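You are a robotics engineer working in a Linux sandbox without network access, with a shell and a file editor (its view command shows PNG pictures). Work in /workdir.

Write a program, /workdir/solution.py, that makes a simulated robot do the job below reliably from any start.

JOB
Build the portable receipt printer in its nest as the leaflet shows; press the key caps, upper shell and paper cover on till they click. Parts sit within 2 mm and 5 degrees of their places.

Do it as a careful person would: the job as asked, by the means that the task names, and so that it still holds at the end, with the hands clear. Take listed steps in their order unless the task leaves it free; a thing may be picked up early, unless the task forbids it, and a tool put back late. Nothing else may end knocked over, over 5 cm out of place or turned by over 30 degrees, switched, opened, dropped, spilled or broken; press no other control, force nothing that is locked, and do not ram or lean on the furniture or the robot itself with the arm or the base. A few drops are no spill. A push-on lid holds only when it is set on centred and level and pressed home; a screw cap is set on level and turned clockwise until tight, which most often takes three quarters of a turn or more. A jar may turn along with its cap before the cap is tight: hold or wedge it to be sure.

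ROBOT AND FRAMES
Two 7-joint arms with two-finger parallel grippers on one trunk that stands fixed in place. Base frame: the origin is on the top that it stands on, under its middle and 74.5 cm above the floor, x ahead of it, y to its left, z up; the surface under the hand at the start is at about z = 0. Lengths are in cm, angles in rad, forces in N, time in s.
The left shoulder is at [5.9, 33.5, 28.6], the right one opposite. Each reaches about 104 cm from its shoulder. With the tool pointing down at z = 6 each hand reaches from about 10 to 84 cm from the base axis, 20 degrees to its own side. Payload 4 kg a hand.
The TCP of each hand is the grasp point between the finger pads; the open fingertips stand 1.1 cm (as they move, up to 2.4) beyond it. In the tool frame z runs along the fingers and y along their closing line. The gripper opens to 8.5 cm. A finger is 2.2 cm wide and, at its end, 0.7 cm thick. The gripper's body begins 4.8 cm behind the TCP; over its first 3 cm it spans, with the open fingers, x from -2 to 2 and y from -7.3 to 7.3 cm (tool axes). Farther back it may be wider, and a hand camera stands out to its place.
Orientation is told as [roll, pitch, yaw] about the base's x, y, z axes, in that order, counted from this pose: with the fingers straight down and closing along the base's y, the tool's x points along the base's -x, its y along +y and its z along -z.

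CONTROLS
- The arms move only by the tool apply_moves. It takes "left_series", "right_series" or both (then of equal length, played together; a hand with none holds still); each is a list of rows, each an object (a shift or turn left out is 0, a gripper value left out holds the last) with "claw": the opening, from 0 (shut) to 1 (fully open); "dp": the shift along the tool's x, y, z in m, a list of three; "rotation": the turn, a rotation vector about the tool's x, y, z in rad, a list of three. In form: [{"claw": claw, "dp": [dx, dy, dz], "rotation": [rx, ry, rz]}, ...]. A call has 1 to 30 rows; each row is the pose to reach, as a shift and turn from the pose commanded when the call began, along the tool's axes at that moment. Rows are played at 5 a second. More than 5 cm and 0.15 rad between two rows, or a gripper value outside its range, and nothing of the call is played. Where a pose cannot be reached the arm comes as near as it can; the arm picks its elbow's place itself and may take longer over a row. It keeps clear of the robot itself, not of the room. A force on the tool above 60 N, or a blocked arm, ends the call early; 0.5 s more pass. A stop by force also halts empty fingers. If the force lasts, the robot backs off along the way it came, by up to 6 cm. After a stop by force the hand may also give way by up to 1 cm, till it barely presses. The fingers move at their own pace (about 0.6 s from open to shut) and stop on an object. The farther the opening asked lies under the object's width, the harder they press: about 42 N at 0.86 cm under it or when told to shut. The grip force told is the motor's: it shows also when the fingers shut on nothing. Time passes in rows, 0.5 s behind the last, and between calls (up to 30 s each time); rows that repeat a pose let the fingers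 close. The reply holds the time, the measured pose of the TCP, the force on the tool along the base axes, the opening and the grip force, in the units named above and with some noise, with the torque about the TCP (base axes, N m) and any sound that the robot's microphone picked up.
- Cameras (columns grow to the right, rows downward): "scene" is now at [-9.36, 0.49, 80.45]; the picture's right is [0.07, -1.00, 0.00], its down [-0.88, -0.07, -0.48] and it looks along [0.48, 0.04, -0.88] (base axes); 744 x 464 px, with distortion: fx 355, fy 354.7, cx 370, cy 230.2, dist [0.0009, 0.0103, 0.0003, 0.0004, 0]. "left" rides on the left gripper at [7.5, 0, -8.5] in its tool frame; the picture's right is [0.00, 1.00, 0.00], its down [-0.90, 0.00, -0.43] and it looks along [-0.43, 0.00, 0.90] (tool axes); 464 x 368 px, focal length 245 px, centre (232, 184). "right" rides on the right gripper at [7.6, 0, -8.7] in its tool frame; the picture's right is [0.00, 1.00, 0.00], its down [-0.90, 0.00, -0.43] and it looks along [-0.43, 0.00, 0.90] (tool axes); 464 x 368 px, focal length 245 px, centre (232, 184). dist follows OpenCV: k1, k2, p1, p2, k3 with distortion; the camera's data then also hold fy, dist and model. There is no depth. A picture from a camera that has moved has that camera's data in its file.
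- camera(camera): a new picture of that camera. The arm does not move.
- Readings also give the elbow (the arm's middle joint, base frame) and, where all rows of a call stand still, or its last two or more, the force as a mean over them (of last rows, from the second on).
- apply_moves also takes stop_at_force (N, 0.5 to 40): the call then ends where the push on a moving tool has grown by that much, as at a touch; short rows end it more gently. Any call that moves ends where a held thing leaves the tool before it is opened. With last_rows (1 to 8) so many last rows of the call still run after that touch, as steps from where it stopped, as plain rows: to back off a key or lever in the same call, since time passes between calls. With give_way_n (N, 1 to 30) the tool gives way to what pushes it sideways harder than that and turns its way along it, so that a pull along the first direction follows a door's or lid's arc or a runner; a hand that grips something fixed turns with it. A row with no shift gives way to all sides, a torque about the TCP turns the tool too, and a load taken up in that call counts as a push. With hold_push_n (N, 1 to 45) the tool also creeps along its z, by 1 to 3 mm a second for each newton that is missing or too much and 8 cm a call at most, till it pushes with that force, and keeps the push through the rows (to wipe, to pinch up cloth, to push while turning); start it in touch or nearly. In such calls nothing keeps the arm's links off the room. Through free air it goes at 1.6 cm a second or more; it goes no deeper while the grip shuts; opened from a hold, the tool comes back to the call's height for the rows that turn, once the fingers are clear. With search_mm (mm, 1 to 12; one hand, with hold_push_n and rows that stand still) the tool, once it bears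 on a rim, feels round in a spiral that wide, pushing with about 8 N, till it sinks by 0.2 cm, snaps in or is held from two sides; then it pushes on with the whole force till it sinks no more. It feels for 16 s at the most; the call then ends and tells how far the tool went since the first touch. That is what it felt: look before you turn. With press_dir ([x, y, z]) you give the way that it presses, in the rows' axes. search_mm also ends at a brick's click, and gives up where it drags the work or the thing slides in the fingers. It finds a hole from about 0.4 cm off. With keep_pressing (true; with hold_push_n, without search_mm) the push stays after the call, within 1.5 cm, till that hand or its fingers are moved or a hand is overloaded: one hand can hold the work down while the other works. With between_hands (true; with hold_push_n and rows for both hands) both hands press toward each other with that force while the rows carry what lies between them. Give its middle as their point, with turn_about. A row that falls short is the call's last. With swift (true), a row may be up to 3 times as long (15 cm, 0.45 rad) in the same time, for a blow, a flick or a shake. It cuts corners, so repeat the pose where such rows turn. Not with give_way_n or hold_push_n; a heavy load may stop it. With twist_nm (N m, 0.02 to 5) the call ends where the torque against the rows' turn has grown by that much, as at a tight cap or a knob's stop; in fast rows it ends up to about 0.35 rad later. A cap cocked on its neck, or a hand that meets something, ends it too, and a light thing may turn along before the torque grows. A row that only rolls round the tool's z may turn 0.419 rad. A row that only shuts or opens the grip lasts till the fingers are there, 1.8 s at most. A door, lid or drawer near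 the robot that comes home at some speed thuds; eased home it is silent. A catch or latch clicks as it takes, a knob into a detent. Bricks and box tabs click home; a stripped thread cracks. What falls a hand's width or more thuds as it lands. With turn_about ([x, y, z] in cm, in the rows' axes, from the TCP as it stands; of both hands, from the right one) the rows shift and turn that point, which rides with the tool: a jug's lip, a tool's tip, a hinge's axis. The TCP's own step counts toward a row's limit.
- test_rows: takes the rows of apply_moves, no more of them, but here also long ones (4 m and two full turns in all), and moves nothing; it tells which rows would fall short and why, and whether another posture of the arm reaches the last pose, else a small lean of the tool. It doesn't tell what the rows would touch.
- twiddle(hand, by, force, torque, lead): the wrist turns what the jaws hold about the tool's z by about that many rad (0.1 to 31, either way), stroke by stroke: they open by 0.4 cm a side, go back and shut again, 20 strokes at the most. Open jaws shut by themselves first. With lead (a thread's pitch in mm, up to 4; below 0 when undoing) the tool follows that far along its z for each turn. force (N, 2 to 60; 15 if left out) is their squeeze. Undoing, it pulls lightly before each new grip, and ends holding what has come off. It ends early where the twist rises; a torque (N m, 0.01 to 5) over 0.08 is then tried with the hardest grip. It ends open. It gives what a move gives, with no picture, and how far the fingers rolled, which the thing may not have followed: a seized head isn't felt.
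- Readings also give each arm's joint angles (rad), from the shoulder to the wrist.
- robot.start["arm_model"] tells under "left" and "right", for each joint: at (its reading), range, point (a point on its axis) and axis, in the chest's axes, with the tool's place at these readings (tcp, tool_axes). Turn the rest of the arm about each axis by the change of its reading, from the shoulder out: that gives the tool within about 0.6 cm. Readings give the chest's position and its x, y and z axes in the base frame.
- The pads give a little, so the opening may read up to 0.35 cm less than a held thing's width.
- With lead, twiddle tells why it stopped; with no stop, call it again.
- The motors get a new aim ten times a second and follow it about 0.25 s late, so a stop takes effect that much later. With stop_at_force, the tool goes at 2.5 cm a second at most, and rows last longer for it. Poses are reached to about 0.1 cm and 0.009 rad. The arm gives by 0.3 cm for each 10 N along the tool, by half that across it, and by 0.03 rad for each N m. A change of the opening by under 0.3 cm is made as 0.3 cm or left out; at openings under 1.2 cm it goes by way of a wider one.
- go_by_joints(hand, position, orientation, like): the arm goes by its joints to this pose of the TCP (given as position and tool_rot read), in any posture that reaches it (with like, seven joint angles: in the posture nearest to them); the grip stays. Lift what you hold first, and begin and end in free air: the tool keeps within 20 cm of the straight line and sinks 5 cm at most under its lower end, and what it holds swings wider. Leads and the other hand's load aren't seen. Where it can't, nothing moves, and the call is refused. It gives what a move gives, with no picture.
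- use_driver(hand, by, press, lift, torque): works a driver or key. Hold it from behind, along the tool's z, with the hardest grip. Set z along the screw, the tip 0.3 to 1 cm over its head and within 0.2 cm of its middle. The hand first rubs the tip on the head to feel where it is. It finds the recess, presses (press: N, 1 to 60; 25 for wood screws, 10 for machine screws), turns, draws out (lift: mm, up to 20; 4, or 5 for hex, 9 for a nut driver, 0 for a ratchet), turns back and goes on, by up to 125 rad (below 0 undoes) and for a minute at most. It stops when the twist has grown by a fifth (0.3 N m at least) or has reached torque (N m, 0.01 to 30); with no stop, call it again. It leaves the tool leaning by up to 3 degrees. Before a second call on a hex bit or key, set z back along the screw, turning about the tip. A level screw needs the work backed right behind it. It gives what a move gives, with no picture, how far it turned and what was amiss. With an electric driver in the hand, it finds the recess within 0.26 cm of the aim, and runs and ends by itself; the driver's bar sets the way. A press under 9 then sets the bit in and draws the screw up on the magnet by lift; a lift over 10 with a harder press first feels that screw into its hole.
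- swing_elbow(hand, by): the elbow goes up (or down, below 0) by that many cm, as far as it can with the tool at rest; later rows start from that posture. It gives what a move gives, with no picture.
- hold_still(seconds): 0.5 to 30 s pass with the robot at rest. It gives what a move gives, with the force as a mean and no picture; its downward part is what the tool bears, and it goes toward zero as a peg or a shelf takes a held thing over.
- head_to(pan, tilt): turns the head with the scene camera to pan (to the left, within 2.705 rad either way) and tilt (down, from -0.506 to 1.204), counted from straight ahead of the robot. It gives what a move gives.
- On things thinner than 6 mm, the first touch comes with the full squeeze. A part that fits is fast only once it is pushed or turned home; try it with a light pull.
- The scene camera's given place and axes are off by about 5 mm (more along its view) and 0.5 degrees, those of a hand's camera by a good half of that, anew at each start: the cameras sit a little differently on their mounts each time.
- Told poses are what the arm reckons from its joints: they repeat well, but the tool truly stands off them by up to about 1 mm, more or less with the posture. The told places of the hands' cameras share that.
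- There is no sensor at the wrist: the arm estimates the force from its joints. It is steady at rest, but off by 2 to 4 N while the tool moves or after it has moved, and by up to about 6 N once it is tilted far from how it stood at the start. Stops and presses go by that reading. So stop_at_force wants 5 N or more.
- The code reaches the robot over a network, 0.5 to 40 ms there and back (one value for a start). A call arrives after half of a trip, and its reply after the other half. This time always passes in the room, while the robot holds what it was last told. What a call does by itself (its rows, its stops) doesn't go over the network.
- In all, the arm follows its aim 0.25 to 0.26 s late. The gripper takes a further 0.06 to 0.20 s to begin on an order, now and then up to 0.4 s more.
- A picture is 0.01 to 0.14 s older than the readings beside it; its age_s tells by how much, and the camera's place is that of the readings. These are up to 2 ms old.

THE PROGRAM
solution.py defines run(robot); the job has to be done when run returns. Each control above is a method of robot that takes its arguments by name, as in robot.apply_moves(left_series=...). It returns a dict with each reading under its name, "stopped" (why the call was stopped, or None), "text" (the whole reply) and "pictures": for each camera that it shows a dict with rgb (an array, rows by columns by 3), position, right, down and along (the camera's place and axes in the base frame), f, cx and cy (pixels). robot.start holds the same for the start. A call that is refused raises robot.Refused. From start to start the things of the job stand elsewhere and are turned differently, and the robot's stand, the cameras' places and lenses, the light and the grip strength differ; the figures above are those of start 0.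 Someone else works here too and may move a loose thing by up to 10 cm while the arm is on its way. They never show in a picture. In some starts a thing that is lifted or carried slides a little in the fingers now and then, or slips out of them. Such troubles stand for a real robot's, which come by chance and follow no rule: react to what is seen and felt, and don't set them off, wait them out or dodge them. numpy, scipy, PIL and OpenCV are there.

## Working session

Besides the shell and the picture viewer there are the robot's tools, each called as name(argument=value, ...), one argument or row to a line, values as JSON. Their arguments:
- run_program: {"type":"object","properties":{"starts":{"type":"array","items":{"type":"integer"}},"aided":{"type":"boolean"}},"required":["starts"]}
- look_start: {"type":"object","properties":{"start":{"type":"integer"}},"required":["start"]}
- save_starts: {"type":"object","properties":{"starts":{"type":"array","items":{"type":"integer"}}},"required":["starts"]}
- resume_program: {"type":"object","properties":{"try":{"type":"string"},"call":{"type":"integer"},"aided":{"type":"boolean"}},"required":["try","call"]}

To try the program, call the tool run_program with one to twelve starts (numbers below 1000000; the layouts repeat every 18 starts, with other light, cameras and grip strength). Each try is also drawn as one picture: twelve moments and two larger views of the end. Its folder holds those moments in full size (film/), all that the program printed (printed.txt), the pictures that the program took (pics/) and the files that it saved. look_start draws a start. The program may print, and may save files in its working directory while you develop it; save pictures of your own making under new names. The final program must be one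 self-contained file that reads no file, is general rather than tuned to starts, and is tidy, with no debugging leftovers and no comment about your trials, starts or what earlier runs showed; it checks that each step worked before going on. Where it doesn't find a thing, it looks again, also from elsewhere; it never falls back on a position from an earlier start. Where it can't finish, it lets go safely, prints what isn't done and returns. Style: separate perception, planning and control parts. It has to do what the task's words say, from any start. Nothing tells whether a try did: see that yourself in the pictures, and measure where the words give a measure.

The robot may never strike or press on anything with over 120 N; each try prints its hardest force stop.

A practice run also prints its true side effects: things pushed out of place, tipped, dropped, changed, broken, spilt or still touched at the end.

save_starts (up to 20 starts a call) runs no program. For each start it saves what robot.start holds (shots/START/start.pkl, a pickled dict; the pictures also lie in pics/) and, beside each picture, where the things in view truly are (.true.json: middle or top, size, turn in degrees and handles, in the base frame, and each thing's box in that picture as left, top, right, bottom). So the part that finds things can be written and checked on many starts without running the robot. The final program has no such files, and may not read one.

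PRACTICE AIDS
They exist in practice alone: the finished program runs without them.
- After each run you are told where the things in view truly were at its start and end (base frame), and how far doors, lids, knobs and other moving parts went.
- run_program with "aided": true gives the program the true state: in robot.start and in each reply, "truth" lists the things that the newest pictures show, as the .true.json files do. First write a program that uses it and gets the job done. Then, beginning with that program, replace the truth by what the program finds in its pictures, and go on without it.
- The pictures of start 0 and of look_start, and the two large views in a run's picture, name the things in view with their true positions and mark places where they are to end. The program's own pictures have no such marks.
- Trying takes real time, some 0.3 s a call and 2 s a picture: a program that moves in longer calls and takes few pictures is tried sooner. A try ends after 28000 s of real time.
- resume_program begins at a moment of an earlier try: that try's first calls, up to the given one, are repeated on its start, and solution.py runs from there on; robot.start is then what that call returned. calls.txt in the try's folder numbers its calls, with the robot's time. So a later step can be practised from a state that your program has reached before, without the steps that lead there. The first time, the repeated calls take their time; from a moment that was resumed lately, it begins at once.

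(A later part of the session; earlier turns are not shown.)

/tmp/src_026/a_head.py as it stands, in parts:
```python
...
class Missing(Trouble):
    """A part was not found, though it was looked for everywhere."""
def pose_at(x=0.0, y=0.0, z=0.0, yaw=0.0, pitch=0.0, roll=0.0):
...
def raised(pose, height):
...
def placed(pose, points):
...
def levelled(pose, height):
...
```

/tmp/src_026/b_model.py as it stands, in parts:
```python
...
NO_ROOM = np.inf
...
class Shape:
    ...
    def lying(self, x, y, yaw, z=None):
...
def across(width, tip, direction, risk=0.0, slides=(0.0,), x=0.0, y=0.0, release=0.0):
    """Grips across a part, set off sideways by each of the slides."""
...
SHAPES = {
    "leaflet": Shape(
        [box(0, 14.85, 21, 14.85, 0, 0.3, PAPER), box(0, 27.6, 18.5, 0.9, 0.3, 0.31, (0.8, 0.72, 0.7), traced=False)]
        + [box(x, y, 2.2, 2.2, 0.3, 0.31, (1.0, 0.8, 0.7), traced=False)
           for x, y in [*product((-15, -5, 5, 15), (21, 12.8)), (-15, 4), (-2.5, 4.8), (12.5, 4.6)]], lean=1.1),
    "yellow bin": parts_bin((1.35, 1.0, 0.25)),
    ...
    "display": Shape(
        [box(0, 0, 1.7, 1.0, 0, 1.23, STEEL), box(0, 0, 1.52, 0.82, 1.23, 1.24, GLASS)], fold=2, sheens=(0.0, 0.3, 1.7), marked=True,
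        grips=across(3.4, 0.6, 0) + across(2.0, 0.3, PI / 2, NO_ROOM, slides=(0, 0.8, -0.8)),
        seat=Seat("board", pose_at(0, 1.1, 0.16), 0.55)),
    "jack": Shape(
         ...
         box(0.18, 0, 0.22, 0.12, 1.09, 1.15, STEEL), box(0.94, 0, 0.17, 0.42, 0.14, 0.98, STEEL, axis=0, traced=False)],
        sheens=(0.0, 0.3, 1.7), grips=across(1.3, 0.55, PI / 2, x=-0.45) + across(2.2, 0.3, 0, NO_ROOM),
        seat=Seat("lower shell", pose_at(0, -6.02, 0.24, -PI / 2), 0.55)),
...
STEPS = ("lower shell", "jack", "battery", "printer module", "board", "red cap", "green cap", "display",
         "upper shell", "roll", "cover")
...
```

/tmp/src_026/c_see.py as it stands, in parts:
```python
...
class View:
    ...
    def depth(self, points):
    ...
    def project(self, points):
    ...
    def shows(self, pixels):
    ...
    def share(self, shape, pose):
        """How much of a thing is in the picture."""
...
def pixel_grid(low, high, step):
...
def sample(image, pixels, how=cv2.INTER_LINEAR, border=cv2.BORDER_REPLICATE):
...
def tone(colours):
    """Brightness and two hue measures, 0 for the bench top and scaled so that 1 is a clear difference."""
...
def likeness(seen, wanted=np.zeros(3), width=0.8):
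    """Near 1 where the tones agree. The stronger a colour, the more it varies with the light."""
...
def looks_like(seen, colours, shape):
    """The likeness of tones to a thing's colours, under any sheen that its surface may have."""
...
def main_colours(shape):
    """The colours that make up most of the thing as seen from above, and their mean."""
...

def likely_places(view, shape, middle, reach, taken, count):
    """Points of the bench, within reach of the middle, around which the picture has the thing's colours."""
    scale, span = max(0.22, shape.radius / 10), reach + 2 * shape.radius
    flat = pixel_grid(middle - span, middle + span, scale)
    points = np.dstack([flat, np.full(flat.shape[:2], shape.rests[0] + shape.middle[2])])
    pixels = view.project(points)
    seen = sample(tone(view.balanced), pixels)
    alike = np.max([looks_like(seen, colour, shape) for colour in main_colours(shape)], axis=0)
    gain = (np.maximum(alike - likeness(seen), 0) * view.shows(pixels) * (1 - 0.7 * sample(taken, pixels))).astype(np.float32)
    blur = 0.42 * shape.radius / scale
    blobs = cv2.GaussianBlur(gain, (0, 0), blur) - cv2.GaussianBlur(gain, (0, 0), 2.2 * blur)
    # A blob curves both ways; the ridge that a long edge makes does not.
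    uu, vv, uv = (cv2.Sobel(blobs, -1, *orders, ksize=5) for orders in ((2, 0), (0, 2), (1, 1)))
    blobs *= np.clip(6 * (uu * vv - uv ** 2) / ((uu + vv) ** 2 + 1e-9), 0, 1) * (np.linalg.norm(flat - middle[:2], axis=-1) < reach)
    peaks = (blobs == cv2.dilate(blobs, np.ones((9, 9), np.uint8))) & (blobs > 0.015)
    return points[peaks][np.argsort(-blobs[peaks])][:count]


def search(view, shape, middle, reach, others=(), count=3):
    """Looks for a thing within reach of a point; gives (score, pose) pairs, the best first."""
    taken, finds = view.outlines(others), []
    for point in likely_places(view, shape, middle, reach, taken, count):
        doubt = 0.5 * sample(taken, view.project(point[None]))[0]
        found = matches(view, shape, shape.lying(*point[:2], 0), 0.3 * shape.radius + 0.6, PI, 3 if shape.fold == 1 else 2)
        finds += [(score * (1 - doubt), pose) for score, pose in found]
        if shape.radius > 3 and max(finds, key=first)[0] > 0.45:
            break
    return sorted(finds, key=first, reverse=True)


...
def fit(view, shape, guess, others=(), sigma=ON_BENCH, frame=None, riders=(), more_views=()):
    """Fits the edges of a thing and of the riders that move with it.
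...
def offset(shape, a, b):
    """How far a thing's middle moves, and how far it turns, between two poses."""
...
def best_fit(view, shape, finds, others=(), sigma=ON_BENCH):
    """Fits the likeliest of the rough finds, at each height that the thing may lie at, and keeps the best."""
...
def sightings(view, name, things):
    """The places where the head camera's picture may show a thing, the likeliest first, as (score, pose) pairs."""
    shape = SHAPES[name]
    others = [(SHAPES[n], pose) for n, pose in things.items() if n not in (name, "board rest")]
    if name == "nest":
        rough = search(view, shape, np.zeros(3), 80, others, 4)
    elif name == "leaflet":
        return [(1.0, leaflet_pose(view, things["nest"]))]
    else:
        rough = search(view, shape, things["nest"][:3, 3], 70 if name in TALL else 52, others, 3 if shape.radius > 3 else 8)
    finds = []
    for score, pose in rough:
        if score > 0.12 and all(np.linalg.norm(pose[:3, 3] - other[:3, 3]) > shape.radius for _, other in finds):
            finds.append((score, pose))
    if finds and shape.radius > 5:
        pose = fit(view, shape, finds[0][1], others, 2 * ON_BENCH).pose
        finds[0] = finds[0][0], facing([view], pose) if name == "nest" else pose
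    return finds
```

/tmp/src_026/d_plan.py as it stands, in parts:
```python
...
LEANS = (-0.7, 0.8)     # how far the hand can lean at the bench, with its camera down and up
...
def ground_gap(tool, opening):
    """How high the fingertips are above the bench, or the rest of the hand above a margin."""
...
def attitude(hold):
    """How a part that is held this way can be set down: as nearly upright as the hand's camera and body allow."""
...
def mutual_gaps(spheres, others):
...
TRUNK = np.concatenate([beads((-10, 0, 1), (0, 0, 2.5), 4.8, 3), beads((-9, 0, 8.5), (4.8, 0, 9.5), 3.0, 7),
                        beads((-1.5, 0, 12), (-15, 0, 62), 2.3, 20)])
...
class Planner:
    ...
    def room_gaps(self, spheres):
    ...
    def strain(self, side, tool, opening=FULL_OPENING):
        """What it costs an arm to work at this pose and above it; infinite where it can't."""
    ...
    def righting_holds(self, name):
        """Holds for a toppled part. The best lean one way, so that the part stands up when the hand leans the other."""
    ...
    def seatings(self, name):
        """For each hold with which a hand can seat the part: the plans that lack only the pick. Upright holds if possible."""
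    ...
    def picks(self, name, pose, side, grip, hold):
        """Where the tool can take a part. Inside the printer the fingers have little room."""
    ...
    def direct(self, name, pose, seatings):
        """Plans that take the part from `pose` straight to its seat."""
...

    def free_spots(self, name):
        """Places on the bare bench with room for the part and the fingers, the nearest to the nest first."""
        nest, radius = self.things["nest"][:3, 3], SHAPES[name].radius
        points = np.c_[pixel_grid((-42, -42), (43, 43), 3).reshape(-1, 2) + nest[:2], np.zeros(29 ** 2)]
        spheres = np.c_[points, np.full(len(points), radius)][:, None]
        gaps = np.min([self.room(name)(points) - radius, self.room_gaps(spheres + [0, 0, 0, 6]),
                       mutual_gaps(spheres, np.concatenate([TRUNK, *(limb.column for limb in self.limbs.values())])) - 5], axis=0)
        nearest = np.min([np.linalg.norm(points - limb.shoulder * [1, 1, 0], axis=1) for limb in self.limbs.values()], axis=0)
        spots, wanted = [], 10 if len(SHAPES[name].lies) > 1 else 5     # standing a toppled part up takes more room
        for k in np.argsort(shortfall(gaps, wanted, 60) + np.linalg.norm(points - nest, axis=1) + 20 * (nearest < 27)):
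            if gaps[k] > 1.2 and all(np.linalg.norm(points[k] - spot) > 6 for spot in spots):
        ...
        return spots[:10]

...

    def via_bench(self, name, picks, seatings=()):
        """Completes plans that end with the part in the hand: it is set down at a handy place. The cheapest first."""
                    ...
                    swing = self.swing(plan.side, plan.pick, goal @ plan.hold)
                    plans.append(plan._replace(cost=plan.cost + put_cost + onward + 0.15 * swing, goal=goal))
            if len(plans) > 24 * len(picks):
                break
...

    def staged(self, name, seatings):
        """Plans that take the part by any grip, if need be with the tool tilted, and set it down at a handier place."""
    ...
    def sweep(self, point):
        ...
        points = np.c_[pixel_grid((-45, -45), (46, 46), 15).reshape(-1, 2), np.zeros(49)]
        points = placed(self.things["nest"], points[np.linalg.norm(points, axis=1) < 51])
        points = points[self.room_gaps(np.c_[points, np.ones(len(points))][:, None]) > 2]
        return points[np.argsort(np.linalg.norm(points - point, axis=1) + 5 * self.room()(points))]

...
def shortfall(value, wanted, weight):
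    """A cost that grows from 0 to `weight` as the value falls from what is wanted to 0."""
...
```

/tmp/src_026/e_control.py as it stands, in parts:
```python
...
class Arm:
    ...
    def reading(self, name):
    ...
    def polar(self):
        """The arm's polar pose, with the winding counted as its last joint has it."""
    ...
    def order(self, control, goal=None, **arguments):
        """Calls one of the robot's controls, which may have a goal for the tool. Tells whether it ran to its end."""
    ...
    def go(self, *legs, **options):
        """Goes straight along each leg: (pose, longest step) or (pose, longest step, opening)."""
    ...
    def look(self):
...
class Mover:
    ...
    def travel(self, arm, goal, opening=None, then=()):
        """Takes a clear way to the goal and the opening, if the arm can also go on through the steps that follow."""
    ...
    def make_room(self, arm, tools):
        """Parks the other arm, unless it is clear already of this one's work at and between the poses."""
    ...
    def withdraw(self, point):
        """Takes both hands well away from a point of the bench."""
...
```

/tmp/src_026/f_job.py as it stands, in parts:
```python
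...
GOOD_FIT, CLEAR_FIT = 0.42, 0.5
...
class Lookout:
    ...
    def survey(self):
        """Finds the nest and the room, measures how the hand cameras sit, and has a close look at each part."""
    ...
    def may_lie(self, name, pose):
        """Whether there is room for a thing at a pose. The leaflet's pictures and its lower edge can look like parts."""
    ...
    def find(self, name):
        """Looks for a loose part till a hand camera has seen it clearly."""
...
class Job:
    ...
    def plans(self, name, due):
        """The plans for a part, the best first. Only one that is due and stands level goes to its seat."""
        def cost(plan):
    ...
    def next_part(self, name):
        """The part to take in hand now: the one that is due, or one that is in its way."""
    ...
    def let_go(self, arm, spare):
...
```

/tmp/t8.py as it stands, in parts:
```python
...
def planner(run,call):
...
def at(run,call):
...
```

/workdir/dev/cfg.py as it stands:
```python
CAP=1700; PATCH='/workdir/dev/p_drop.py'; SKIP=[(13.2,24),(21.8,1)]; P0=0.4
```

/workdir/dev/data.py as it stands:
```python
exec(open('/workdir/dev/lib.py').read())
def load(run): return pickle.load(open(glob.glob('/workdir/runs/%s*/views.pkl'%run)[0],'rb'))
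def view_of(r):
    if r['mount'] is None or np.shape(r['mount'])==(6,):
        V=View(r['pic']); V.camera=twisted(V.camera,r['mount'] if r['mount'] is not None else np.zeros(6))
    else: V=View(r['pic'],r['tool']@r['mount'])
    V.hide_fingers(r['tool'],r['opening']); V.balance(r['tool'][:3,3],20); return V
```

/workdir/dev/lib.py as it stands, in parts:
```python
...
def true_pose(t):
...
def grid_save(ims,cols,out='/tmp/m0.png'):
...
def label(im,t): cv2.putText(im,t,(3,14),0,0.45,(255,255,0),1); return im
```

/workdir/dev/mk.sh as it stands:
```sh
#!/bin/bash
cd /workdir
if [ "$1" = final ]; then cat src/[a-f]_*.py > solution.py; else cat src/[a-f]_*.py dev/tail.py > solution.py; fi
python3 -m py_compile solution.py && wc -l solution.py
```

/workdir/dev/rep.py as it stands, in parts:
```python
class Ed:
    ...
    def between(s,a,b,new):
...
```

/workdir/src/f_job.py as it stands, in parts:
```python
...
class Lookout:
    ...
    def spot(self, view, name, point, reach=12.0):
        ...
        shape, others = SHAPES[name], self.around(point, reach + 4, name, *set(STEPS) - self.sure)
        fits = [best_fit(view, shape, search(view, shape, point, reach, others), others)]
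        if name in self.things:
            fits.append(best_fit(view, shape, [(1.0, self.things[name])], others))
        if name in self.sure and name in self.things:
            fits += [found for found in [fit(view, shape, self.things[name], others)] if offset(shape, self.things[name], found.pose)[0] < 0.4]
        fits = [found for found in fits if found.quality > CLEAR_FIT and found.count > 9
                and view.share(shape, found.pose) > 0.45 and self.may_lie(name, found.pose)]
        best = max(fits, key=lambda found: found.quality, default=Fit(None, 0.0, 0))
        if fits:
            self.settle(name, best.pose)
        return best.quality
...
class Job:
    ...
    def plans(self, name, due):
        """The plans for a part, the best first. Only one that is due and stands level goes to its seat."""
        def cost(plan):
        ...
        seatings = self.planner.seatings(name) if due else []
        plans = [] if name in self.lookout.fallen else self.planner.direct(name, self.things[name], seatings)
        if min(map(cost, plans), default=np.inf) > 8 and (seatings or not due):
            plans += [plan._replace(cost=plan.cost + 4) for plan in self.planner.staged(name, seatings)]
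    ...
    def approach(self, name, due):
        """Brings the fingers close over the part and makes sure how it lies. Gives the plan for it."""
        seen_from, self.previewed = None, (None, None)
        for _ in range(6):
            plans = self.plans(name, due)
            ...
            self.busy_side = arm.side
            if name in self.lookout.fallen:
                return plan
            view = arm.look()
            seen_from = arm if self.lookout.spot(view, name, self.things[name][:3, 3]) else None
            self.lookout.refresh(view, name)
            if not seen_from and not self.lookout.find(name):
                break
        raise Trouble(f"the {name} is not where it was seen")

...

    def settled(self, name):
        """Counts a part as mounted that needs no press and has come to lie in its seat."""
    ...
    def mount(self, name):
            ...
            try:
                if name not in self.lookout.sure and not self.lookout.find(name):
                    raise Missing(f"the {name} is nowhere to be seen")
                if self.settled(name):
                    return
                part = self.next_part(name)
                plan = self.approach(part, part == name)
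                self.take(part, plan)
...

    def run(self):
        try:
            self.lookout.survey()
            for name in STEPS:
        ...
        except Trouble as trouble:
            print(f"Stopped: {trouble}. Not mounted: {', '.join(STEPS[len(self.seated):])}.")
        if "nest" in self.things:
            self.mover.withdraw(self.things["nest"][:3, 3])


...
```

```bash
cd /workdir; grep -n "ANY jack" -B3 runs/026_start9/log.txt | grep picture | awk '{print $2}' | tr '\n' ' '; cat > /tmp/a.py <<'E'
exec(open('/workdir/dev/t8.py').read())
V=load('026_start9'); calls=[v['call'] for v in V if 'any' in v and v['any'][0]=='jack']; print(calls)
P,th,v=at('026_start9',calls[3])
n='jack'; print(th[n].round(2)); S=P.seatings(n)
for side in SIDES:
  for c,g,h in P.righting_holds(n):
    tool=th[n]@h; st=P.picks(n,th[n],side,g,h)
    if abs(tool[2,2])<0.95: print(side,'w',g.width,'c %.1f'%c,'tilt %.2f'%np.arccos(-tool[2,2]),'att %.2f'%np.arccos(attitude(h)[2,2]),'strain %.1f'%P.strain(side,tool),'ground %.2f'%ground_gap(tool,g.width),[round(s[0],1) for s in st])
for p in P.staged(n,S)[:5]: print(p.side,round(p.cost,1),np.arccos(-p.pick[2,2]).round(2),np.arccos(p.goal[2,2]).round(2))
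E
python3 /tmp/a.py
```

```text
[106] [109] [131] [134] [156] [159] [179] [182] [202] [205] [225] [228] [248] [251] [109, 134, 159, 182, 205, 228, 251]
[[-0.67 -0.01 -0.74 16.47]
 [-0.74  0.01  0.67 -3.63]
 [ 0.    1.   -0.01  0.68]
 [ 0.    0.    0.    1.  ]]
left w 2.2199999999999998 c 7.7 tilt 0.70 att 1.58 strain 0.4 ground 0.23 [np.float64(0.4), np.float64(0.9)]
left w 2.2199999999999998 c 0.2 tilt 0.80 att 0.08 strain inf ground 0.23 []
left w 2.2199999999999998 c 0.2 tilt 0.70 att 0.08 strain inf ground 0.23 []
left w 2.2199999999999998 c 7.7 tilt 0.80 att 1.58 strain 0.7 ground 0.23 [np.float64(0.7), np.float64(1.2)]
left w 1.15 c 7.6 tilt 0.70 att 1.57 strain 3.3 ground 0.23 [np.float64(2.5), np.float64(3.0)]
left w 1.15 c 7.6 tilt 0.80 att 1.57 strain 0.3 ground 0.23 []
left w 1.15 c 7.6 tilt 0.70 att 1.57 strain 0.4 ground 0.23 []
left w 1.15 c 7.6 tilt 0.80 att 1.57 strain 3.1 ground 0.23 [np.float64(2.3), np.float64(2.8)]
right w 2.2199999999999998 c 7.7 tilt 0.70 att 1.58 strain 0.2 ground 0.23 [np.float64(0.2), np.float64(0.7)]
right w 2.2199999999999998 c 0.2 tilt 0.80 att 0.08 strain inf ground 0.23 []
right w 2.2199999999999998 c 0.2 tilt 0.70 att 0.08 strain inf ground 0.23 []
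right w 2.2199999999999998 c 7.7 tilt 0.80 att 1.58 strain 0.2 ground 0.23 [np.float64(0.2), np.float64(0.7)]
right w 1.15 c 7.6 tilt 0.70 att 1.57 strain inf ground 0.23 []
right w 1.15 c 7.6 tilt 0.80 att 1.57 strain 1.4 ground 0.23 []
right w 1.15 c 7.6 tilt 0.70 att 1.57 strain 0.5 ground 0.23 []
right w 1.15 c 7.6 tilt 0.80 att 1.57 strain inf ground 0.23 []
right 6.6 0.0 0.88
left 6.9 0.0 0.88
left 6.9 0.0 0.88
right 6.9 0.0 0.88
left 6.9 0.0 0.88
```

```bash
cd /workdir; cat > /tmp/a.py <<'E'
exec(open('/workdir/dev/data.py').read())
ims=[]
for run in ('026_start3','026_start11'):
    V=[v for v in load(run) if v['step']=='cover']
    for up in (0,180):
        n=0
        for v in V:
            t=[t for t in v['truth'] or [] if 'cover' in t['name'] and 'bin' not in t['name']]
            if not t or v['load'] or abs((t[0].get('tilt') or 0)-up)>5: continue
            W=view_of(v); p=true_pose(t[0])
            if W.share(SHAPES['cover'],p)<0.7 or W.depth(p[:3,3])>26: continue
            c=placed(p,SHAPES['cover'].middle); u,w=W.project(c); k=300/(11*W.focal[0]/W.depth(c))
            im=cv2.warpAffine((255*(W.rgb/255)**0.7).astype(np.uint8),np.array([[k,0,150-k*u],[0,k,150-k*w]]),(300,300),flags=cv2.INTER_CUBIC)
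            ims.append(label(im,'%s %d'%(run[-3:],up))); n+=1
            if n==(2 if up==0 else 3): break
grid_save(ims,5)
E
python3 /tmp/a.py
```

```text
(no output)
```

View /tmp/m0.png

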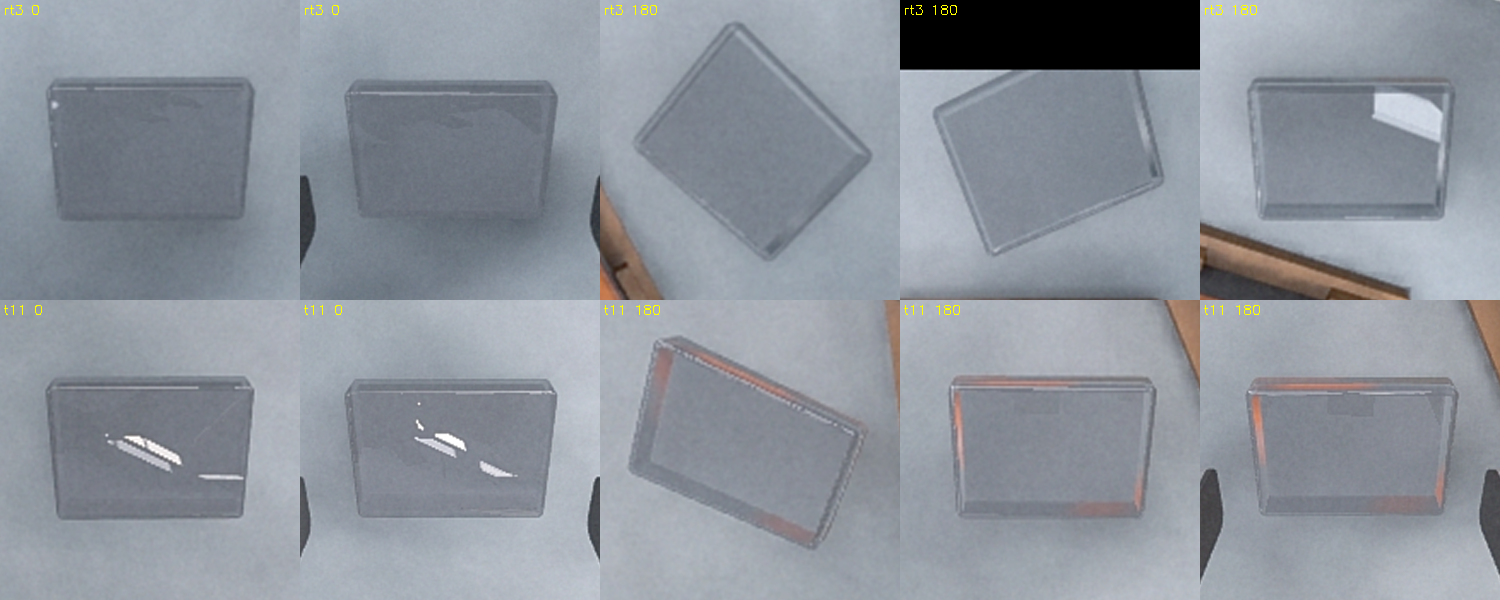

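```bash
cd /workdir; cat dev/rep.py; python3 - <<'E'
exec(open('/workdir/dev/rep.py').read())
e=Ed('e_control.py')
e.between('    def unwind(self):','    def look(self):','''    def take_posture(self, like):
        """Brings the joints near the given angles, with the tool staying where it is. Tells whether that worked."""
        try:
            return self.order(self.robot.go_by_joints, hand=self.side, position=self.reading("position").tolist(),
                              orientation=self.reading("tool_rot").tolist(), like=[float(angle) for angle in like])
        except Trouble:
            return False

    def unwind(self, limit):
        """Straightens an upper arm that is twisted beyond the limit, if need be in steps. Tells whether it was."""
        if abs(self.reading("joint angles")[2]) < limit:
            return False
        self.go((raised(self.tool, max(self.floor + 8 - self.tool[2, 3], 0)), 3))
        bearing, winding = self.polar[[0, 3]]
        if not self.take_posture([-self.sense * bearing, 0.4, 0.0, 1.6, 0.0, 1.3, self.sense * (PI - winding)]):
            self.go((raised(self.tool, max(25 - self.tool[2, 3], 0)), 3))
            for _ in range(6):
                angles = self.reading("joint angles")
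                self.take_posture(angles - np.r_[np.array([1, 0, 1]) * np.clip(angles[2], -0.5, 0.5), 0, 0, 0, 0])
        return True

''')
e('''            if not arm.unwind():
''','''            if not arm.unwind(1.25):
''')
e('''        self.make_room(arm, [tool, *later])
        return self.travel(arm, tool, opening, then)
''','''        self.make_room(arm, [tool, *later])
        return self.travel(arm, tool, opening, then) and (not arm.unwind(1.9) or self.travel(arm, tool, opening, then))
''')
E
grep -n "def between" -A8 dev/rep.py; sed -n '/def take_posture/,/def look/p' src/e_control.py | head -5
```

```text
class Ed:
    def __init__(s,p): s.p='/workdir/src/'+p; s.s=open(s.p).read()
    def __call__(s,a,b):
        assert s.s.count(a)==1,(s.s.count(a),a)
        s.s=s.s.replace(a,b); open(s.p,'w').write(s.s); return s
    def between(s,a,b,new):
        i=s.s.index(a); j=s.s.index(b,i) if b else len(s.s); s.s=s.s[:i]+new+s.s[j:]; open(s.p,'w').write(s.s); return s
6:    def between(s,a,b,new):
7-        i=s.s.index(a); j=s.s.index(b,i) if b else len(s.s); s.s=s.s[:i]+new+s.s[j:]; open(s.p,'w').write(s.s); return s
    def take_posture(self, like):
        """Brings the joints near the given angles, with the tool staying where it is. Tells whether that worked."""
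        try:
            return self.order(self.robot.go_by_joints, hand=self.side, position=self.reading("position").tolist(),
                              orientation=self.reading("tool_rot").tolist(), like=[float(angle) for angle in like])
```

```bash
cd /workdir; python3 - <<'E'
exec(open('/workdir/dev/rep.py').read())
e=Ed('e_control.py')
e('''                angles = self.reading("joint angles")
                self.take_posture(angles - np.r_[np.array([1, 0, 1]) * np.clip(angles[2], -0.5, 0.5), 0, 0, 0, 0])
''','''                swing, _, twist, *rest = self.reading("joint angles")
                step = np.clip(twist, -0.5, 0.5)
                self.take_posture([swing - step, 0.0, twist - step, *rest])
''')
e=Ed('c_see.py')
e.between('def likely_places(','def search(','''def likely_places(view, shape, middle, reach, taken, count):
    """Points of the bench, within reach of the middle, around which the picture has the thing's colours.

    Those of a small thing may run together, so any speck of its size counts as well.
    """
    scale, span = max(0.22, shape.radius / 10), reach + 2 * shape.radius
    flat = pixel_grid(middle - span, middle + span, scale)
    points = np.dstack([flat, np.full(flat.shape[:2], shape.rests[0] + shape.middle[2])])
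    pixels = view.project(points)
    seen, weight = sample(tone(view.balanced), pixels), view.shows(pixels) * (1 - 0.7 * sample(taken, pixels))
    coloured = np.max([looks_like(seen, colour, shape) for colour in main_colours(shape)], axis=0)
    places, blur = [], 0.42 * shape.radius / scale
    for alike in (coloured, 1.0)[:1 + (shape.radius < 1.5)]:
        gain = (np.maximum(alike - likeness(seen), 0) * weight).astype(np.float32)
        blobs = cv2.GaussianBlur(gain, (0, 0), blur) - cv2.GaussianBlur(gain, (0, 0), 2.2 * blur)
        # A blob curves both ways; the ridge that a long edge makes does not.
        uu, vv, uv = (cv2.Sobel(blobs, -1, *orders, ksize=5) for orders in ((2, 0), (0, 2), (1, 1)))
        blobs *= np.clip(6 * (uu * vv - uv ** 2) / ((uu + vv) ** 2 + 1e-9), 0, 1) * (np.linalg.norm(flat - middle[:2], axis=-1) < reach)
        peaks = (blobs == cv2.dilate(blobs, np.ones((9, 9), np.uint8))) & (blobs > 0.015)
        places += [point for point in points[peaks][np.argsort(-blobs[peaks])][:count]
                   if all(np.linalg.norm(point - place) > 0.5 for place in places)]
    return places


''')
e('3 if shape.radius > 3 else 8)','3 if shape.radius > 3 else 10)')
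e=Ed('b_model.py')
e('''sheens=(0.0, 0.3, 1.7), grips=across(1.3, 0.55, PI / 2, x=-0.45) + across(2.2, 0.3, 0, NO_ROOM),''','''sheens=(0.0, 0.3, 1.7),
        grips=(across(1.3, 0.55, PI / 2, x=-0.45) + across(2.2, 0.3, 0, NO_ROOM)
               + across(1.3, 0.3, PI / 2, NO_ROOM, slides=(-0.3, -1.0, 1.2))),''')
e=Ed('d_plan.py')
e.between('    def free_spots(self, name):','    def via_bench(','''    def free_spots(self, name, room):
        """Places on the bare bench that may have room for the part and the fingers; roomy ones near the nest first."""
        nest, shape = self.things["nest"][:3, 3], SHAPES[name]
        points = np.c_[pixel_grid((-42, -42), (43, 43), 3).reshape(-1, 2) + nest[:2], np.zeros(29 ** 2)]
        spheres = np.c_[points, np.full(len(points), shape.radius)][:, None]
        body = np.concatenate([TRUNK, *(limb.column for limb in self.limbs.values())])
        apart = np.minimum(self.room_gaps(spheres + [0, 0, 0, 6]), mutual_gaps(spheres, body) - 5)
        gaps = np.minimum(room(points) - shape.radius, apart)
        possible = np.minimum(room(points) - shape.half[:2].min(), apart) > 1.2
        nearest = np.min([np.linalg.norm(points - limb.shoulder * [1, 1, 0], axis=1) for limb in self.limbs.values()], axis=0)
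        spots, wanted = [], 10 if len(shape.lies) > 1 else 5     # standing a toppled part up takes more room
        for k in np.argsort(shortfall(gaps, wanted, 60) + np.linalg.norm(points - nest, axis=1) + 20 * (nearest < 27)):
            if possible[k] and all(np.linalg.norm(points[k] - spot) > 6 for spot in spots):
                spots.append(points[k])
        return spots[:10]

    def stops(self, name, seatings):
        """Poses for a part on the bench, each with its cost. Given seatings, it must be able to go on to its seat."""
        shape, room = SHAPES[name], self.room(name)
        footprint = np.c_[pixel_grid((-1, -1), (1.1, 1.1), 0.25).reshape(-1, 2), np.zeros(81)] * shape.half
        for rank, spot in enumerate(self.free_spots(name, room)):
            for yaw in np.arange(0, 2 * PI / shape.fold, PI / 4) if shape.fold else [0.0]:
                pose = shape.lying(*spot[:2], yaw, 0.0)
                if room(placed(pose, footprint)).min() < 1.0:
                    continue
                onward = min((plan.cost for plan in self.direct(name, pose, seatings)), default=np.inf) if seatings else 0.0
                if np.isfinite(onward):
                    yield onward + 0.2 * rank, pose

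    def leeway(self, plan, goal):
        """For a part that is not yet set down upright: what it costs to take it again, leaning the other way."""
        if goal[2, 2] > 0.95:
            return 0.0
        again = min((goal @ plan.hold @ pose_at(pitch=way * np.ptp(LEANS)) for way in (-1, 1)), key=lambda tool: tool[2, 2])
        return min(self.strain(plan.side, again), 6.0)

''')
e('''                    plans.append(plan._replace(cost=plan.cost + put_cost + onward + 0.15 * swing, goal=goal))
''','''                    cost = plan.cost + put_cost + onward + self.leeway(plan, goal) + 0.15 * swing
                    plans.append(plan._replace(cost=cost, goal=goal))
''')
e('''        points = placed(self.things["nest"], points[np.linalg.norm(points, axis=1) < 51])
''','''        points = placed(self.things["nest"], points[np.linalg.norm(points, axis=1) < 51] + [*self.dice.uniform(-7, 7, 2), 0])
''')
e=Ed('f_job.py')
e('''        fits = [best_fit(view, shape, search(view, shape, point, reach, others), others)]
        if name in self.things:
            fits.append(best_fit(view, shape, [(1.0, self.things[name])], others))
        if name in self.sure and name in self.things:
            fits += [found for found in [fit(view, shape, self.things[name], others)] if offset(shape, self.things[name], found.pose)[0] < 0.4]
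        fits = [found for found in fits if found.quality > CLEAR_FIT and found.count > 9
                and view.share(shape, found.pose) > 0.45 and self.may_lie(name, found.pose)]
''','''        fits = [best_fit(view, shape, search(view, shape, point, reach, others), others)]
        if name in self.things:
            fits.append(best_fit(view, shape, [(1.0, self.things[name])], others))
        fits = [found for found in fits if found.count > 9]
        if name in self.sure and name in self.things:
            again = fit(view, shape, self.things[name], others)
            fits += [again] * int(again.count > 6 and offset(shape, self.things[name], again.pose)[0] < 0.4)
        fits = [found for found in fits
                if found.quality > CLEAR_FIT and view.share(shape, found.pose) > 0.45 and self.may_lie(name, found.pose)]
''')
e('''        """The plans for a part, the best first. Only one that is due and stands level goes to its seat."""''','''        """The plans for a part, the best first. One that is due goes to its seat; after a fall rather by way of the bench."""''')
e('''        plans = [] if name in self.lookout.fallen else self.planner.direct(name, self.things[name], seatings)
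''','''        plans = [plan._replace(cost=plan.cost + 30 * (name in self.lookout.fallen))
                 for plan in self.planner.direct(name, self.things[name], seatings)]
''')
e('''        seen_from, self.previewed = None, (None, None)
''','''        seen_from, unseen, self.previewed = None, 0, (None, None)
''')
e('''            if name in self.lookout.fallen:
                return plan
            view = arm.look()
''','''            if name in self.lookout.fallen or unseen > 1:       # such a part has been measured from elsewhere
                return plan
            view = arm.look()
''')
e('''            if not seen_from and not self.lookout.find(name):
                break
''','''            unseen += not seen_from
            if not seen_from and not self.lookout.find(name):
                break
''')
e('''                if name not in self.lookout.sure and not self.lookout.find(name):
                    raise Missing(f"the {name} is nowhere to be seen")
                if self.settled(name):
                    return
                part = self.next_part(name)
''','''                self.locate(name)
                if self.settled(name):
                    return
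                part = self.next_part(name)
                self.locate(part)
''')
e('''    def settled(self, name):''','''    def locate(self, name):
        if name not in self.lookout.sure and not self.lookout.find(name):
            raise Missing(f"the {name} is nowhere to be seen")

    def settled(self, name):''')
e('''            print(f"Stopped: {trouble}. Not mounted: {', '.join(STEPS[len(self.seated):])}.")
        if "nest" in self.things:
            self.mover.withdraw(self.things["nest"][:3, 3])
''','''            print(f"Stopped: {trouble}. Not mounted: {', '.join(STEPS[len(self.seated):])}.")
        self.finish()
''')
e('''    def run(self):
        try:
            self.lookout.survey()''','''    def finish(self):
        """Lowers what is still in a hand onto whatever is below it, and takes the hands away."""
        try:
            for arm in self.arms.values():
                if arm.load:
                    arm.go((raised(arm.aim, -arm.aim[2, 3]), 0.4), stop_at_force=6)
                    self.let_go(arm, 1.0)
            if "nest" in self.things:
                self.mover.withdraw(self.things["nest"][:3, 3])
        except Trouble as trouble:
            print(f"The hands are not clear: {trouble}.")

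    def run(self):
        try:
            self.lookout.survey()''')
E
cat > /tmp/a.py <<'E'
exec(open('/workdir/dev/t8.py').read())
P,th,v=at('026_start12',81)
n='lower shell'; S=P.seatings(n); t=time.time(); print(len(P.staged(n,S)),len(P.free_spots(n,P.room(n))),time.time()-t)
V=load('026_start9'); calls=[v['call'] for v in V if 'any' in v and v['any'][0]=='jack']
P,th,v=at('026_start9',calls[3]); n='jack'; S=P.seatings(n); t=time.time()
for p in P.staged(n,S)[:3]: print(p.side,round(p.cost,1),np.arccos(-p.pick[2,2]).round(2),np.arccos(p.goal[2,2]).round(2),p.goal[:2,3])
print(time.time()-t)
P,th,v=at('026_start2',220); th['jack']=levelled(th['jack'],0); S=P.seatings(n)
for p in P.staged(n,S)[:3]: print(p.side,round(p.cost,1),p.grip,np.arccos(-p.pick[2,2]).round(2),p.goal[:2,3])
E
python3 /tmp/a.py; A="2 4 12 14 40 48 8 44" B="5 9 13 17 43 47 49 59" bash dev/test_far.sh | tail -6 | head -5 | cut -c1-200
```

```text
56 4 0.6694753170013428
left 7.2 0.0 0.88 [37.746 38.007]
left 7.3 0.0 0.88 [37.746 38.007]
left 7.7 0.0 0.88 [37.746 38.007]
1.908043622970581
left 4.8 Grip(x=np.float64(1.0), y=np.float64(-6.123233995736766e-17), tip=0.3, direction=1.5707963267948966, width=1.3, risk=inf, release=0.0) 0.0 [16.69   7.046]
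right 4.9 Grip(x=np.float64(1.0), y=np.float64(-6.123233995736766e-17), tip=0.3, direction=1.5707963267948966, width=1.3, risk=inf, release=0.0) 0.0 [16.69   7.046]
left 5.0 Grip(x=np.float64(1.0), y=np.float64(-6.123233995736766e-17), tip=0.3, direction=1.5707963267948966, width=1.3, risk=inf, release=0.0) 0.0 [31.69  22.046]
cover          ok 14 sc 0.50/0.60 2nd max 0.00 d 0.7/1.3 ang>15: 0 5:-(0.13) 59:-(0.25)
red cap        ok 16 sc 0.47/0.56 2nd max 0.14 d 0.7/1.3 ang>15: 0
green cap      ok 16 sc 0.43/0.60 2nd max 0.15 d 0.6/1.3 ang>15: 0
display        ok 14 sc 0.21/0.36 2nd max 0.28 d 0.6/1.3 ang>15: 0 8:-(0.18) 9:1(0.27 0.26)
jack           ok 15 sc 0.23/0.31 2nd max 0.26 d 0.8/1.3 ang>15: 7 59:2(0.25 0.18 0.18)
```

```bash
cd /workdir; echo "CAP=1500; RESUME='/workdir/runs/026_start59/state_220.pkl'; CALL=220; STOP='display'" > dev/cfg.py; bash dev/mk.sh
```

```text
2350 solution.py
```

resume_program(
  try="026_start59",
  call=220,
  aided=true,
)

```text
start 59: the program ran to its end; ended at 680 s after 104 calls; force stops 0; side effects: none; picture: runs/029_start59/film.png
truly, at the start (base frame, cm): grey lower shell middle [32.4, 14.3, 1.4], turned -50.0 degrees; blue battery pack middle [15.0, -7.6, 1.0], turned 10.0 degrees; charging jack middle [11.0, 1.4, 0.6], turned -175.0 degrees; yellow-labelled printer module middle [-7.2, -11.6, 1.6], turned -177.0 degrees; green control board middle [-0.4, 19.4, 1.9], turned 94.0 degrees; display module middle [15.2, 35.4, 0.6], turned 75.0 degrees; white paper roll middle [9.3, 63.1, 1.5], turned -134.0 degrees; green key cap middle [-1.2, 30.8, 0.6], turned 56.0 degrees; red key cap middle [3.8, 60.2, 0.6], turned -27.0 degrees; orange upper shell middle [34.7, 43.8, 1.3], turned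 -124.0 degrees; smoked paper cover middle [24.8, 62.2, 0.6], turned -7.0 degrees
truly, at the end (base frame, cm): grey lower shell middle [13.2, 24.0, 2.2], turned 90.0 degrees; blue battery pack middle [15.4, 24.0, 2.0], turned -90.0 degrees; charging jack middle [19.3, 24.0, 1.6], turned 1.0 degrees; yellow-labelled printer module middle [8.9, 24.0, 2.7], turned -90.0 degrees; green control board middle [15.3, 24.1, 3.6], turned 90.0 degrees; display module middle [15.2, 35.4, 0.6], turned 75.0 degrees; white paper roll middle [9.3, 63.1, 1.5], turned -134.0 degrees; green key cap middle [16.8, 21.9, 4.2], turned 13.0 degrees; red key cap middle [16.8, 26.3, 4.2], turned -164.0 degrees; orange upper shell middle [34.7, 43.8, 1.3], turned -124.0 degrees; smoked paper cover middle [24.8, 62.2, 0.6], turned -7.0 degrees; board rest middle [-0.4, 19.4, 0.7], turned 94.0 degrees; black parts bin middle [-20.8, 74.0, 3.8], turned 90.0 degrees; leaflet middle [-17.3, 25.1, 13.3], turned 88.0 degrees
```

```bash
cd /workdir; grep "go_by\|REFUSED\|TROUBLE\|^take" runs/029_start59/log.txt | cut -c1-140; echo "CAP=1500" > dev/cfg.py; bash dev/mk.sh final; cp solution.py /tmp/final_030.py
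```

```text
  [226] 512.3 l go_by_joints  [3.82, 59.98, 16.92] yaw 0.00 F [-1.4, 0.0, -1.3] o 8.51 j -2.1 0.2 -0.5 -1.6  
take red cap left cost 8.2 grip [0.   0.   0.45 0.   1.3 ] open 3.1 tilt 0.00 final False
take red cap right cost 3.7 grip [0.   0.   0.45 0.   1.3 ] open 3.1 tilt 0.00 final True
take green cap right cost 13.2 grip [0.   0.   0.45 0.   1.3 ] open 3.1 tilt 0.50 final False
   TROUBLE in set_down the green cap slipped out of the fingers
take green cap right cost 7.9 grip [0.   0.   0.   0.   1.28] open 3.1 tilt 0.80 final False
take green cap right cost 3.0 grip [0.   0.   0.45 0.   1.3 ] open 3.1 tilt 0.00 final True
2213 solution.py
```

run_program(
  starts=[200,201,202,203],
)

```text
start 200: the program ran to its end; ended at 492 s after 305 calls; force stops 0; side effects: none; picture: runs/030_start200/film.png
truly, at the start (base frame, cm): grey lower shell middle [44.2, 36.2, 1.4], turned -15.0 degrees; blue battery pack middle [12.5, 18.7, 1.0], turned 5.0 degrees; charging jack middle [15.5, 12.4, 0.6], turned -73.0 degrees; yellow-labelled printer module middle [28.2, 33.6, 1.6], turned 91.0 degrees; green control board middle [34.0, 11.7, 1.9], turned -83.0 degrees; display module middle [20.1, 0.4, 0.6], turned 116.0 degrees; white paper roll middle [39.9, -30.4, 1.5], turned 120.0 degrees; green key cap middle [40.1, -5.9, 0.6], turned -46.0 degrees; red key cap middle [60.8, -27.9, 0.6], turned 135.0 degrees; orange upper shell middle [36.9, -14.0, 1.3], turned -95.0 degrees; smoked paper cover middle [5.8, -20.9, 0.6], turned -143.0 degrees; leaflet middle [63.4, 1.6, 13.3], turned -91.0 degrees; roll cradle middle [31.8, -26.0, 0.6], turned -90.0 degrees; board rest middle [34.0, 11.7, 0.7], turned -83.0 degrees
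truly, at the end (base frame, cm): grey lower shell middle [31.8, 1.0, 2.2], turned -90.0 degrees; yellow-labelled printer module middle [36.1, 1.0, 2.7], turned 90.0 degrees; green control board middle [29.7, 1.1, 3.6], turned -90.0 degrees; display module middle [30.8, 1.1, 3.9], turned 90.0 degrees; white paper roll middle [36.8, 1.1, 2.9], turned 90.0 degrees; green key cap middle [28.3, 3.3, 4.2], turned -70.0 degrees; red key cap middle [28.2, -1.1, 4.2], turned 171.0 degrees; orange upper shell middle [31.8, 1.0, 3.9], turned -90.0 degrees; smoked paper cover middle [36.5, 1.0, 5.2], turned -90.0 degrees; yellow parts bin middle [65.8, 53.0, 3.8], turned -90.0 degrees; board rest middle [34.0, 11.7, 0.7], turned -83.0 degrees; roll cradle middle [31.8, -26.0, 0.6], turned -90.0 degrees

start 201: the program ran to its end; ended at 511 s after 296 calls; force stops 0; side effects: none; picture: runs/030_start201/film.png
truly, at the start (base frame, cm): grey lower shell middle [22.8, 10.5, 1.4], turned 101.0 degrees; blue battery pack middle [16.3, 26.3, 1.0], turned 115.0 degrees; charging jack middle [21.6, 34.4, 0.6], turned -82.0 degrees; yellow-labelled printer module middle [41.8, 33.3, 1.6], turned 149.0 degrees; green control board middle [38.3, 10.5, 1.9], turned -93.0 degrees; display module middle [39.3, -8.3, 0.6], turned 163.0 degrees; white paper roll middle [17.8, -37.3, 1.5], turned 78.0 degrees; green key cap middle [0.0, -13.3, 0.6], turned 83.0 degrees; red key cap middle [17.3, -9.1, 0.6], turned 48.0 degrees; orange upper shell middle [26.6, -17.3, 1.3], turned -86.0 degrees; smoked paper cover middle [42.7, -32.8, 0.6], turned 63.0 degrees; leaflet middle [57.4, 2.8, 13.3], turned -91.0 degrees; roll cradle middle [26.8, -31.0, 0.6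], turned -90.0 degrees; black parts bin middle [60.8, -54.0, 3.8], turned -90.0 degrees
truly, at the end (base frame, cm): grey lower shell middle [26.8, -4.0, 2.2], turned -90.0 degrees; yellow-labelled printer module middle [31.2, -4.1, 2.7], turned 90.0 degrees; green control board middle [24.7, -4.0, 3.6], turned -90.0 degrees; display module middle [25.8, -4.0, 3.9], turned 90.0 degrees; white paper roll middle [31.9, -4.0, 2.9], turned -90.0 degrees; green key cap middle [23.2, -1.8, 4.2], turned 106.0 degrees; red key cap middle [23.2, -6.2, 4.2], turned 139.0 degrees; orange upper shell middle [26.8, -4.0, 3.9], turned -90.0 degrees; smoked paper cover middle [31.5, -4.0, 5.2], turned 90.0 degrees; black parts bin middle [60.8, -54.0, 3.8], turned -90.0 degrees; roll cradle middle [26.8, -31.0, 0.6], turned -90.0 degrees; yellow parts bin middle [60.8, 48.0, 3.8], turned -90.0 degrees

start 202: the program ran to its end; ended at 586 s after 343 calls; force stops 0; side effects: none; picture: runs/030_start202/film.png
truly, at the start (base frame, cm): grey lower shell middle [26.4, 20.1, 1.4], turned 81.0 degrees; blue battery pack middle [36.2, 39.9, 1.0], turned -57.0 degrees; charging jack middle [15.3, 31.6, 0.6], turned -72.0 degrees; yellow-labelled printer module middle [43.0, 24.5, 1.6], turned 153.0 degrees; green control board middle [40.9, 12.7, 1.9], turned -86.0 degrees; display module middle [44.4, -2.9, 0.6], turned 90.0 degrees; white paper roll middle [13.8, -22.0, 1.5], turned 32.0 degrees; green key cap middle [18.7, -4.7, 0.6], turned -89.0 degrees; red key cap middle [22.6, -25.1, 0.6], turned -24.0 degrees; orange upper shell middle [37.9, -12.1, 1.3], turned -98.0 degrees; smoked paper cover middle [47.2, -34.8, 0.6], turned -122.0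 degrees; board rest middle [40.9, 12.7, 0.7], turned -86.0 degrees; leaflet middle [62.7, 3.4, 13.3], turned -92.0 degrees; roll cradle middle [31.8, -26.0, 0.6], turned -90.0 degrees; black parts bin middle [65.8, -49.0, 3.8], turned -90.0 degrees
truly, at the end (base frame, cm): grey lower shell middle [31.8, 1.0, 2.2], turned -90.0 degrees; yellow-labelled printer module middle [36.0, 1.0, 2.7], turned 90.0 degrees; green control board middle [29.7, 1.0, 3.6], turned -90.0 degrees; display module middle [30.8, 1.0, 3.9], turned 90.0 degrees; white paper roll middle [36.7, 1.0, 2.9], turned 90.0 degrees; green key cap middle [28.2, 3.2, 4.2], turned -67.0 degrees; red key cap middle [28.2, -1.2, 4.2], turned -92.0 degrees; orange upper shell middle [31.8, 1.0, 3.9], turned -90.0 degrees; smoked paper cover middle [36.5, 1.0, 5.2], turned -90.0 degrees; roll cradle middle [31.8, -26.0, 0.6], turned -90.0 degrees; board rest middle [40.9, 12.7, 0.7], turned -86.0 degrees; black parts bin middle [65.8, -49.0, 3.8], turned -90.0 degrees; yellow parts bin middle [65.8, 53.0, 3.8], turned -90.0 degrees; leaflet middle [62.7, 3.4, 13.3], turned -92.0 degrees

start 203: the program ran to its end; ended at 1991 s after 983 calls; force stops 0; side effects: mp upper is still touched; picture: runs/030_start203/film.png
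truly, at the start (base frame, cm): grey lower shell middle [32.4, 14.3, 1.4], turned -50.0 degrees; blue battery pack middle [15.0, -7.6, 1.0], turned 10.0 degrees; charging jack middle [11.0, 1.4, 0.6], turned -175.0 degrees; yellow-labelled printer module middle [-7.2, -11.6, 1.6], turned -177.0 degrees; green control board middle [-0.4, 19.4, 1.9], turned 94.0 degrees; display module middle [15.1, 35.4, 0.6], turned 75.0 degrees; white paper roll middle [9.3, 63.1, 1.5], turned -134.0 degrees; green key cap middle [-1.2, 30.8, 0.6], turned 56.0 degrees; red key cap middle [3.8, 60.2, 0.6], turned -27.0 degrees; orange upper shell middle [34.6, 43.8, 1.3], turned -124.0 degrees; smoked paper cover middle [24.8, 62.2, 0.6], turned -7.0 degrees
truly, at the end (base frame, cm): grey lower shell middle [13.2, 23.9, 2.3], turned 90.0 degrees; yellow-labelled printer module middle [9.0, 23.9, 2.7], turned -90.0 degrees; display module middle [14.2, 23.9, 3.9], turned 89.0 degrees; white paper roll middle [8.3, 23.7, 3.0], turned -90.0 degrees; orange upper shell middle [13.2, 23.9, 3.9], turned 90.0 degrees; smoked paper cover middle [8.5, 23.9, 5.2], turned -89.0 degrees; roll cradle middle [13.2, 51.0, 0.6], turned 90.0 degrees; black parts bin middle [-20.8, 74.0, 3.8], turned 90.0 degrees
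```

View /workdir/runs/030_start203/film.png

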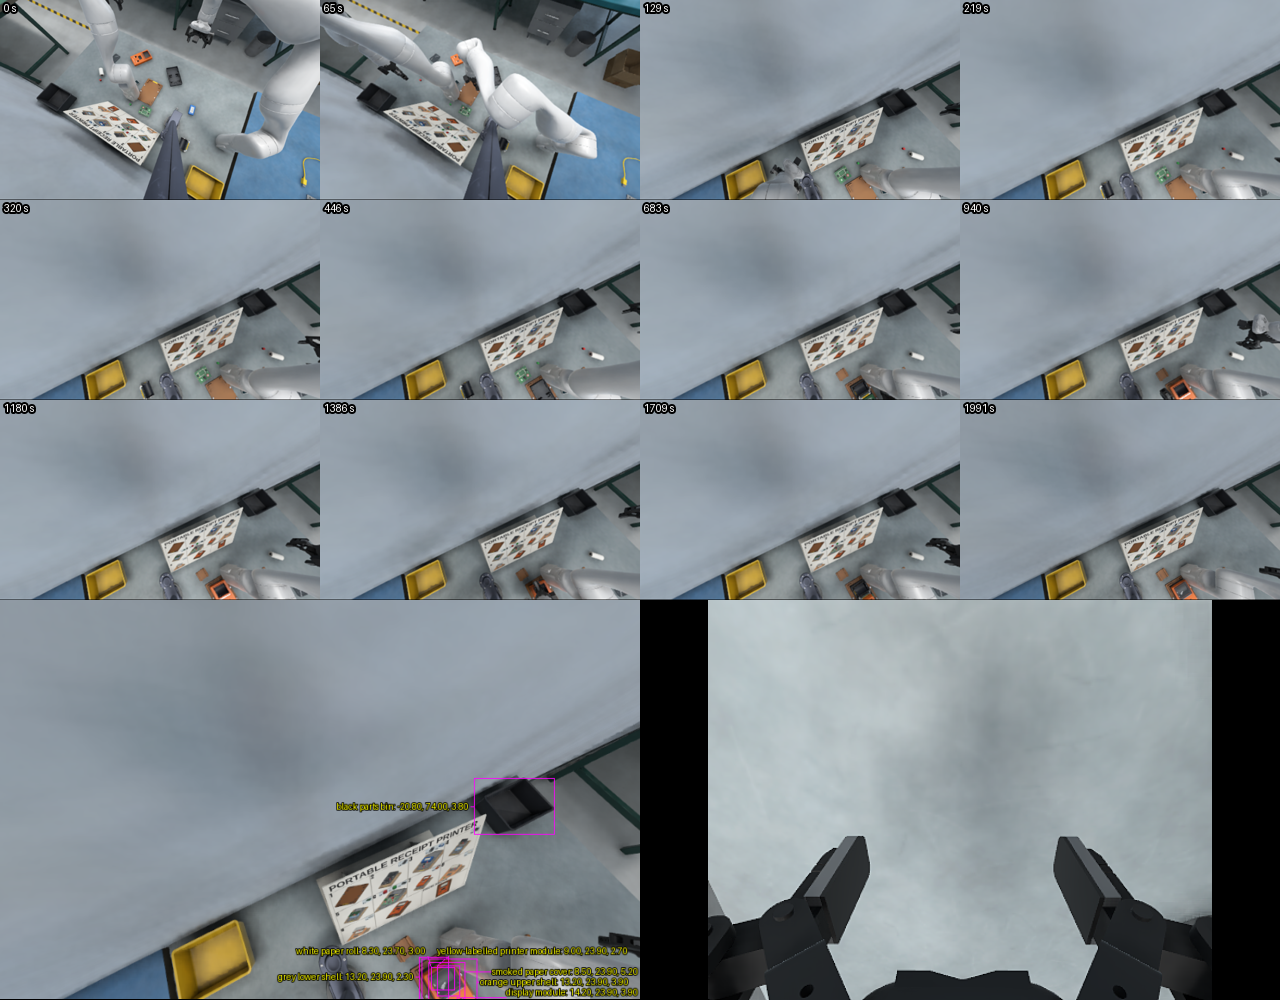

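```bash
cd /workdir; cat runs/030_start203/printed.txt; ls runs/030_start203; ls runs/030_start203/pics | wc -l; sed -n '1,3p;400,406p' runs/030_start203/calls.txt | cut -c1-200
```

```text
calls.txt
film
film.png
pics
printed.txt
solution.py
404
1 30.8 s swing_elbow
2 31.7 s swing_elbow
3 32.1 s test_rows
400 758.4 s camera
401 759.2 s test_rows
402 761.2 s apply_moves
403 761.2 s camera
404 764.2 s apply_moves
405 764.2 s camera
406 765.9 s apply_moves
```

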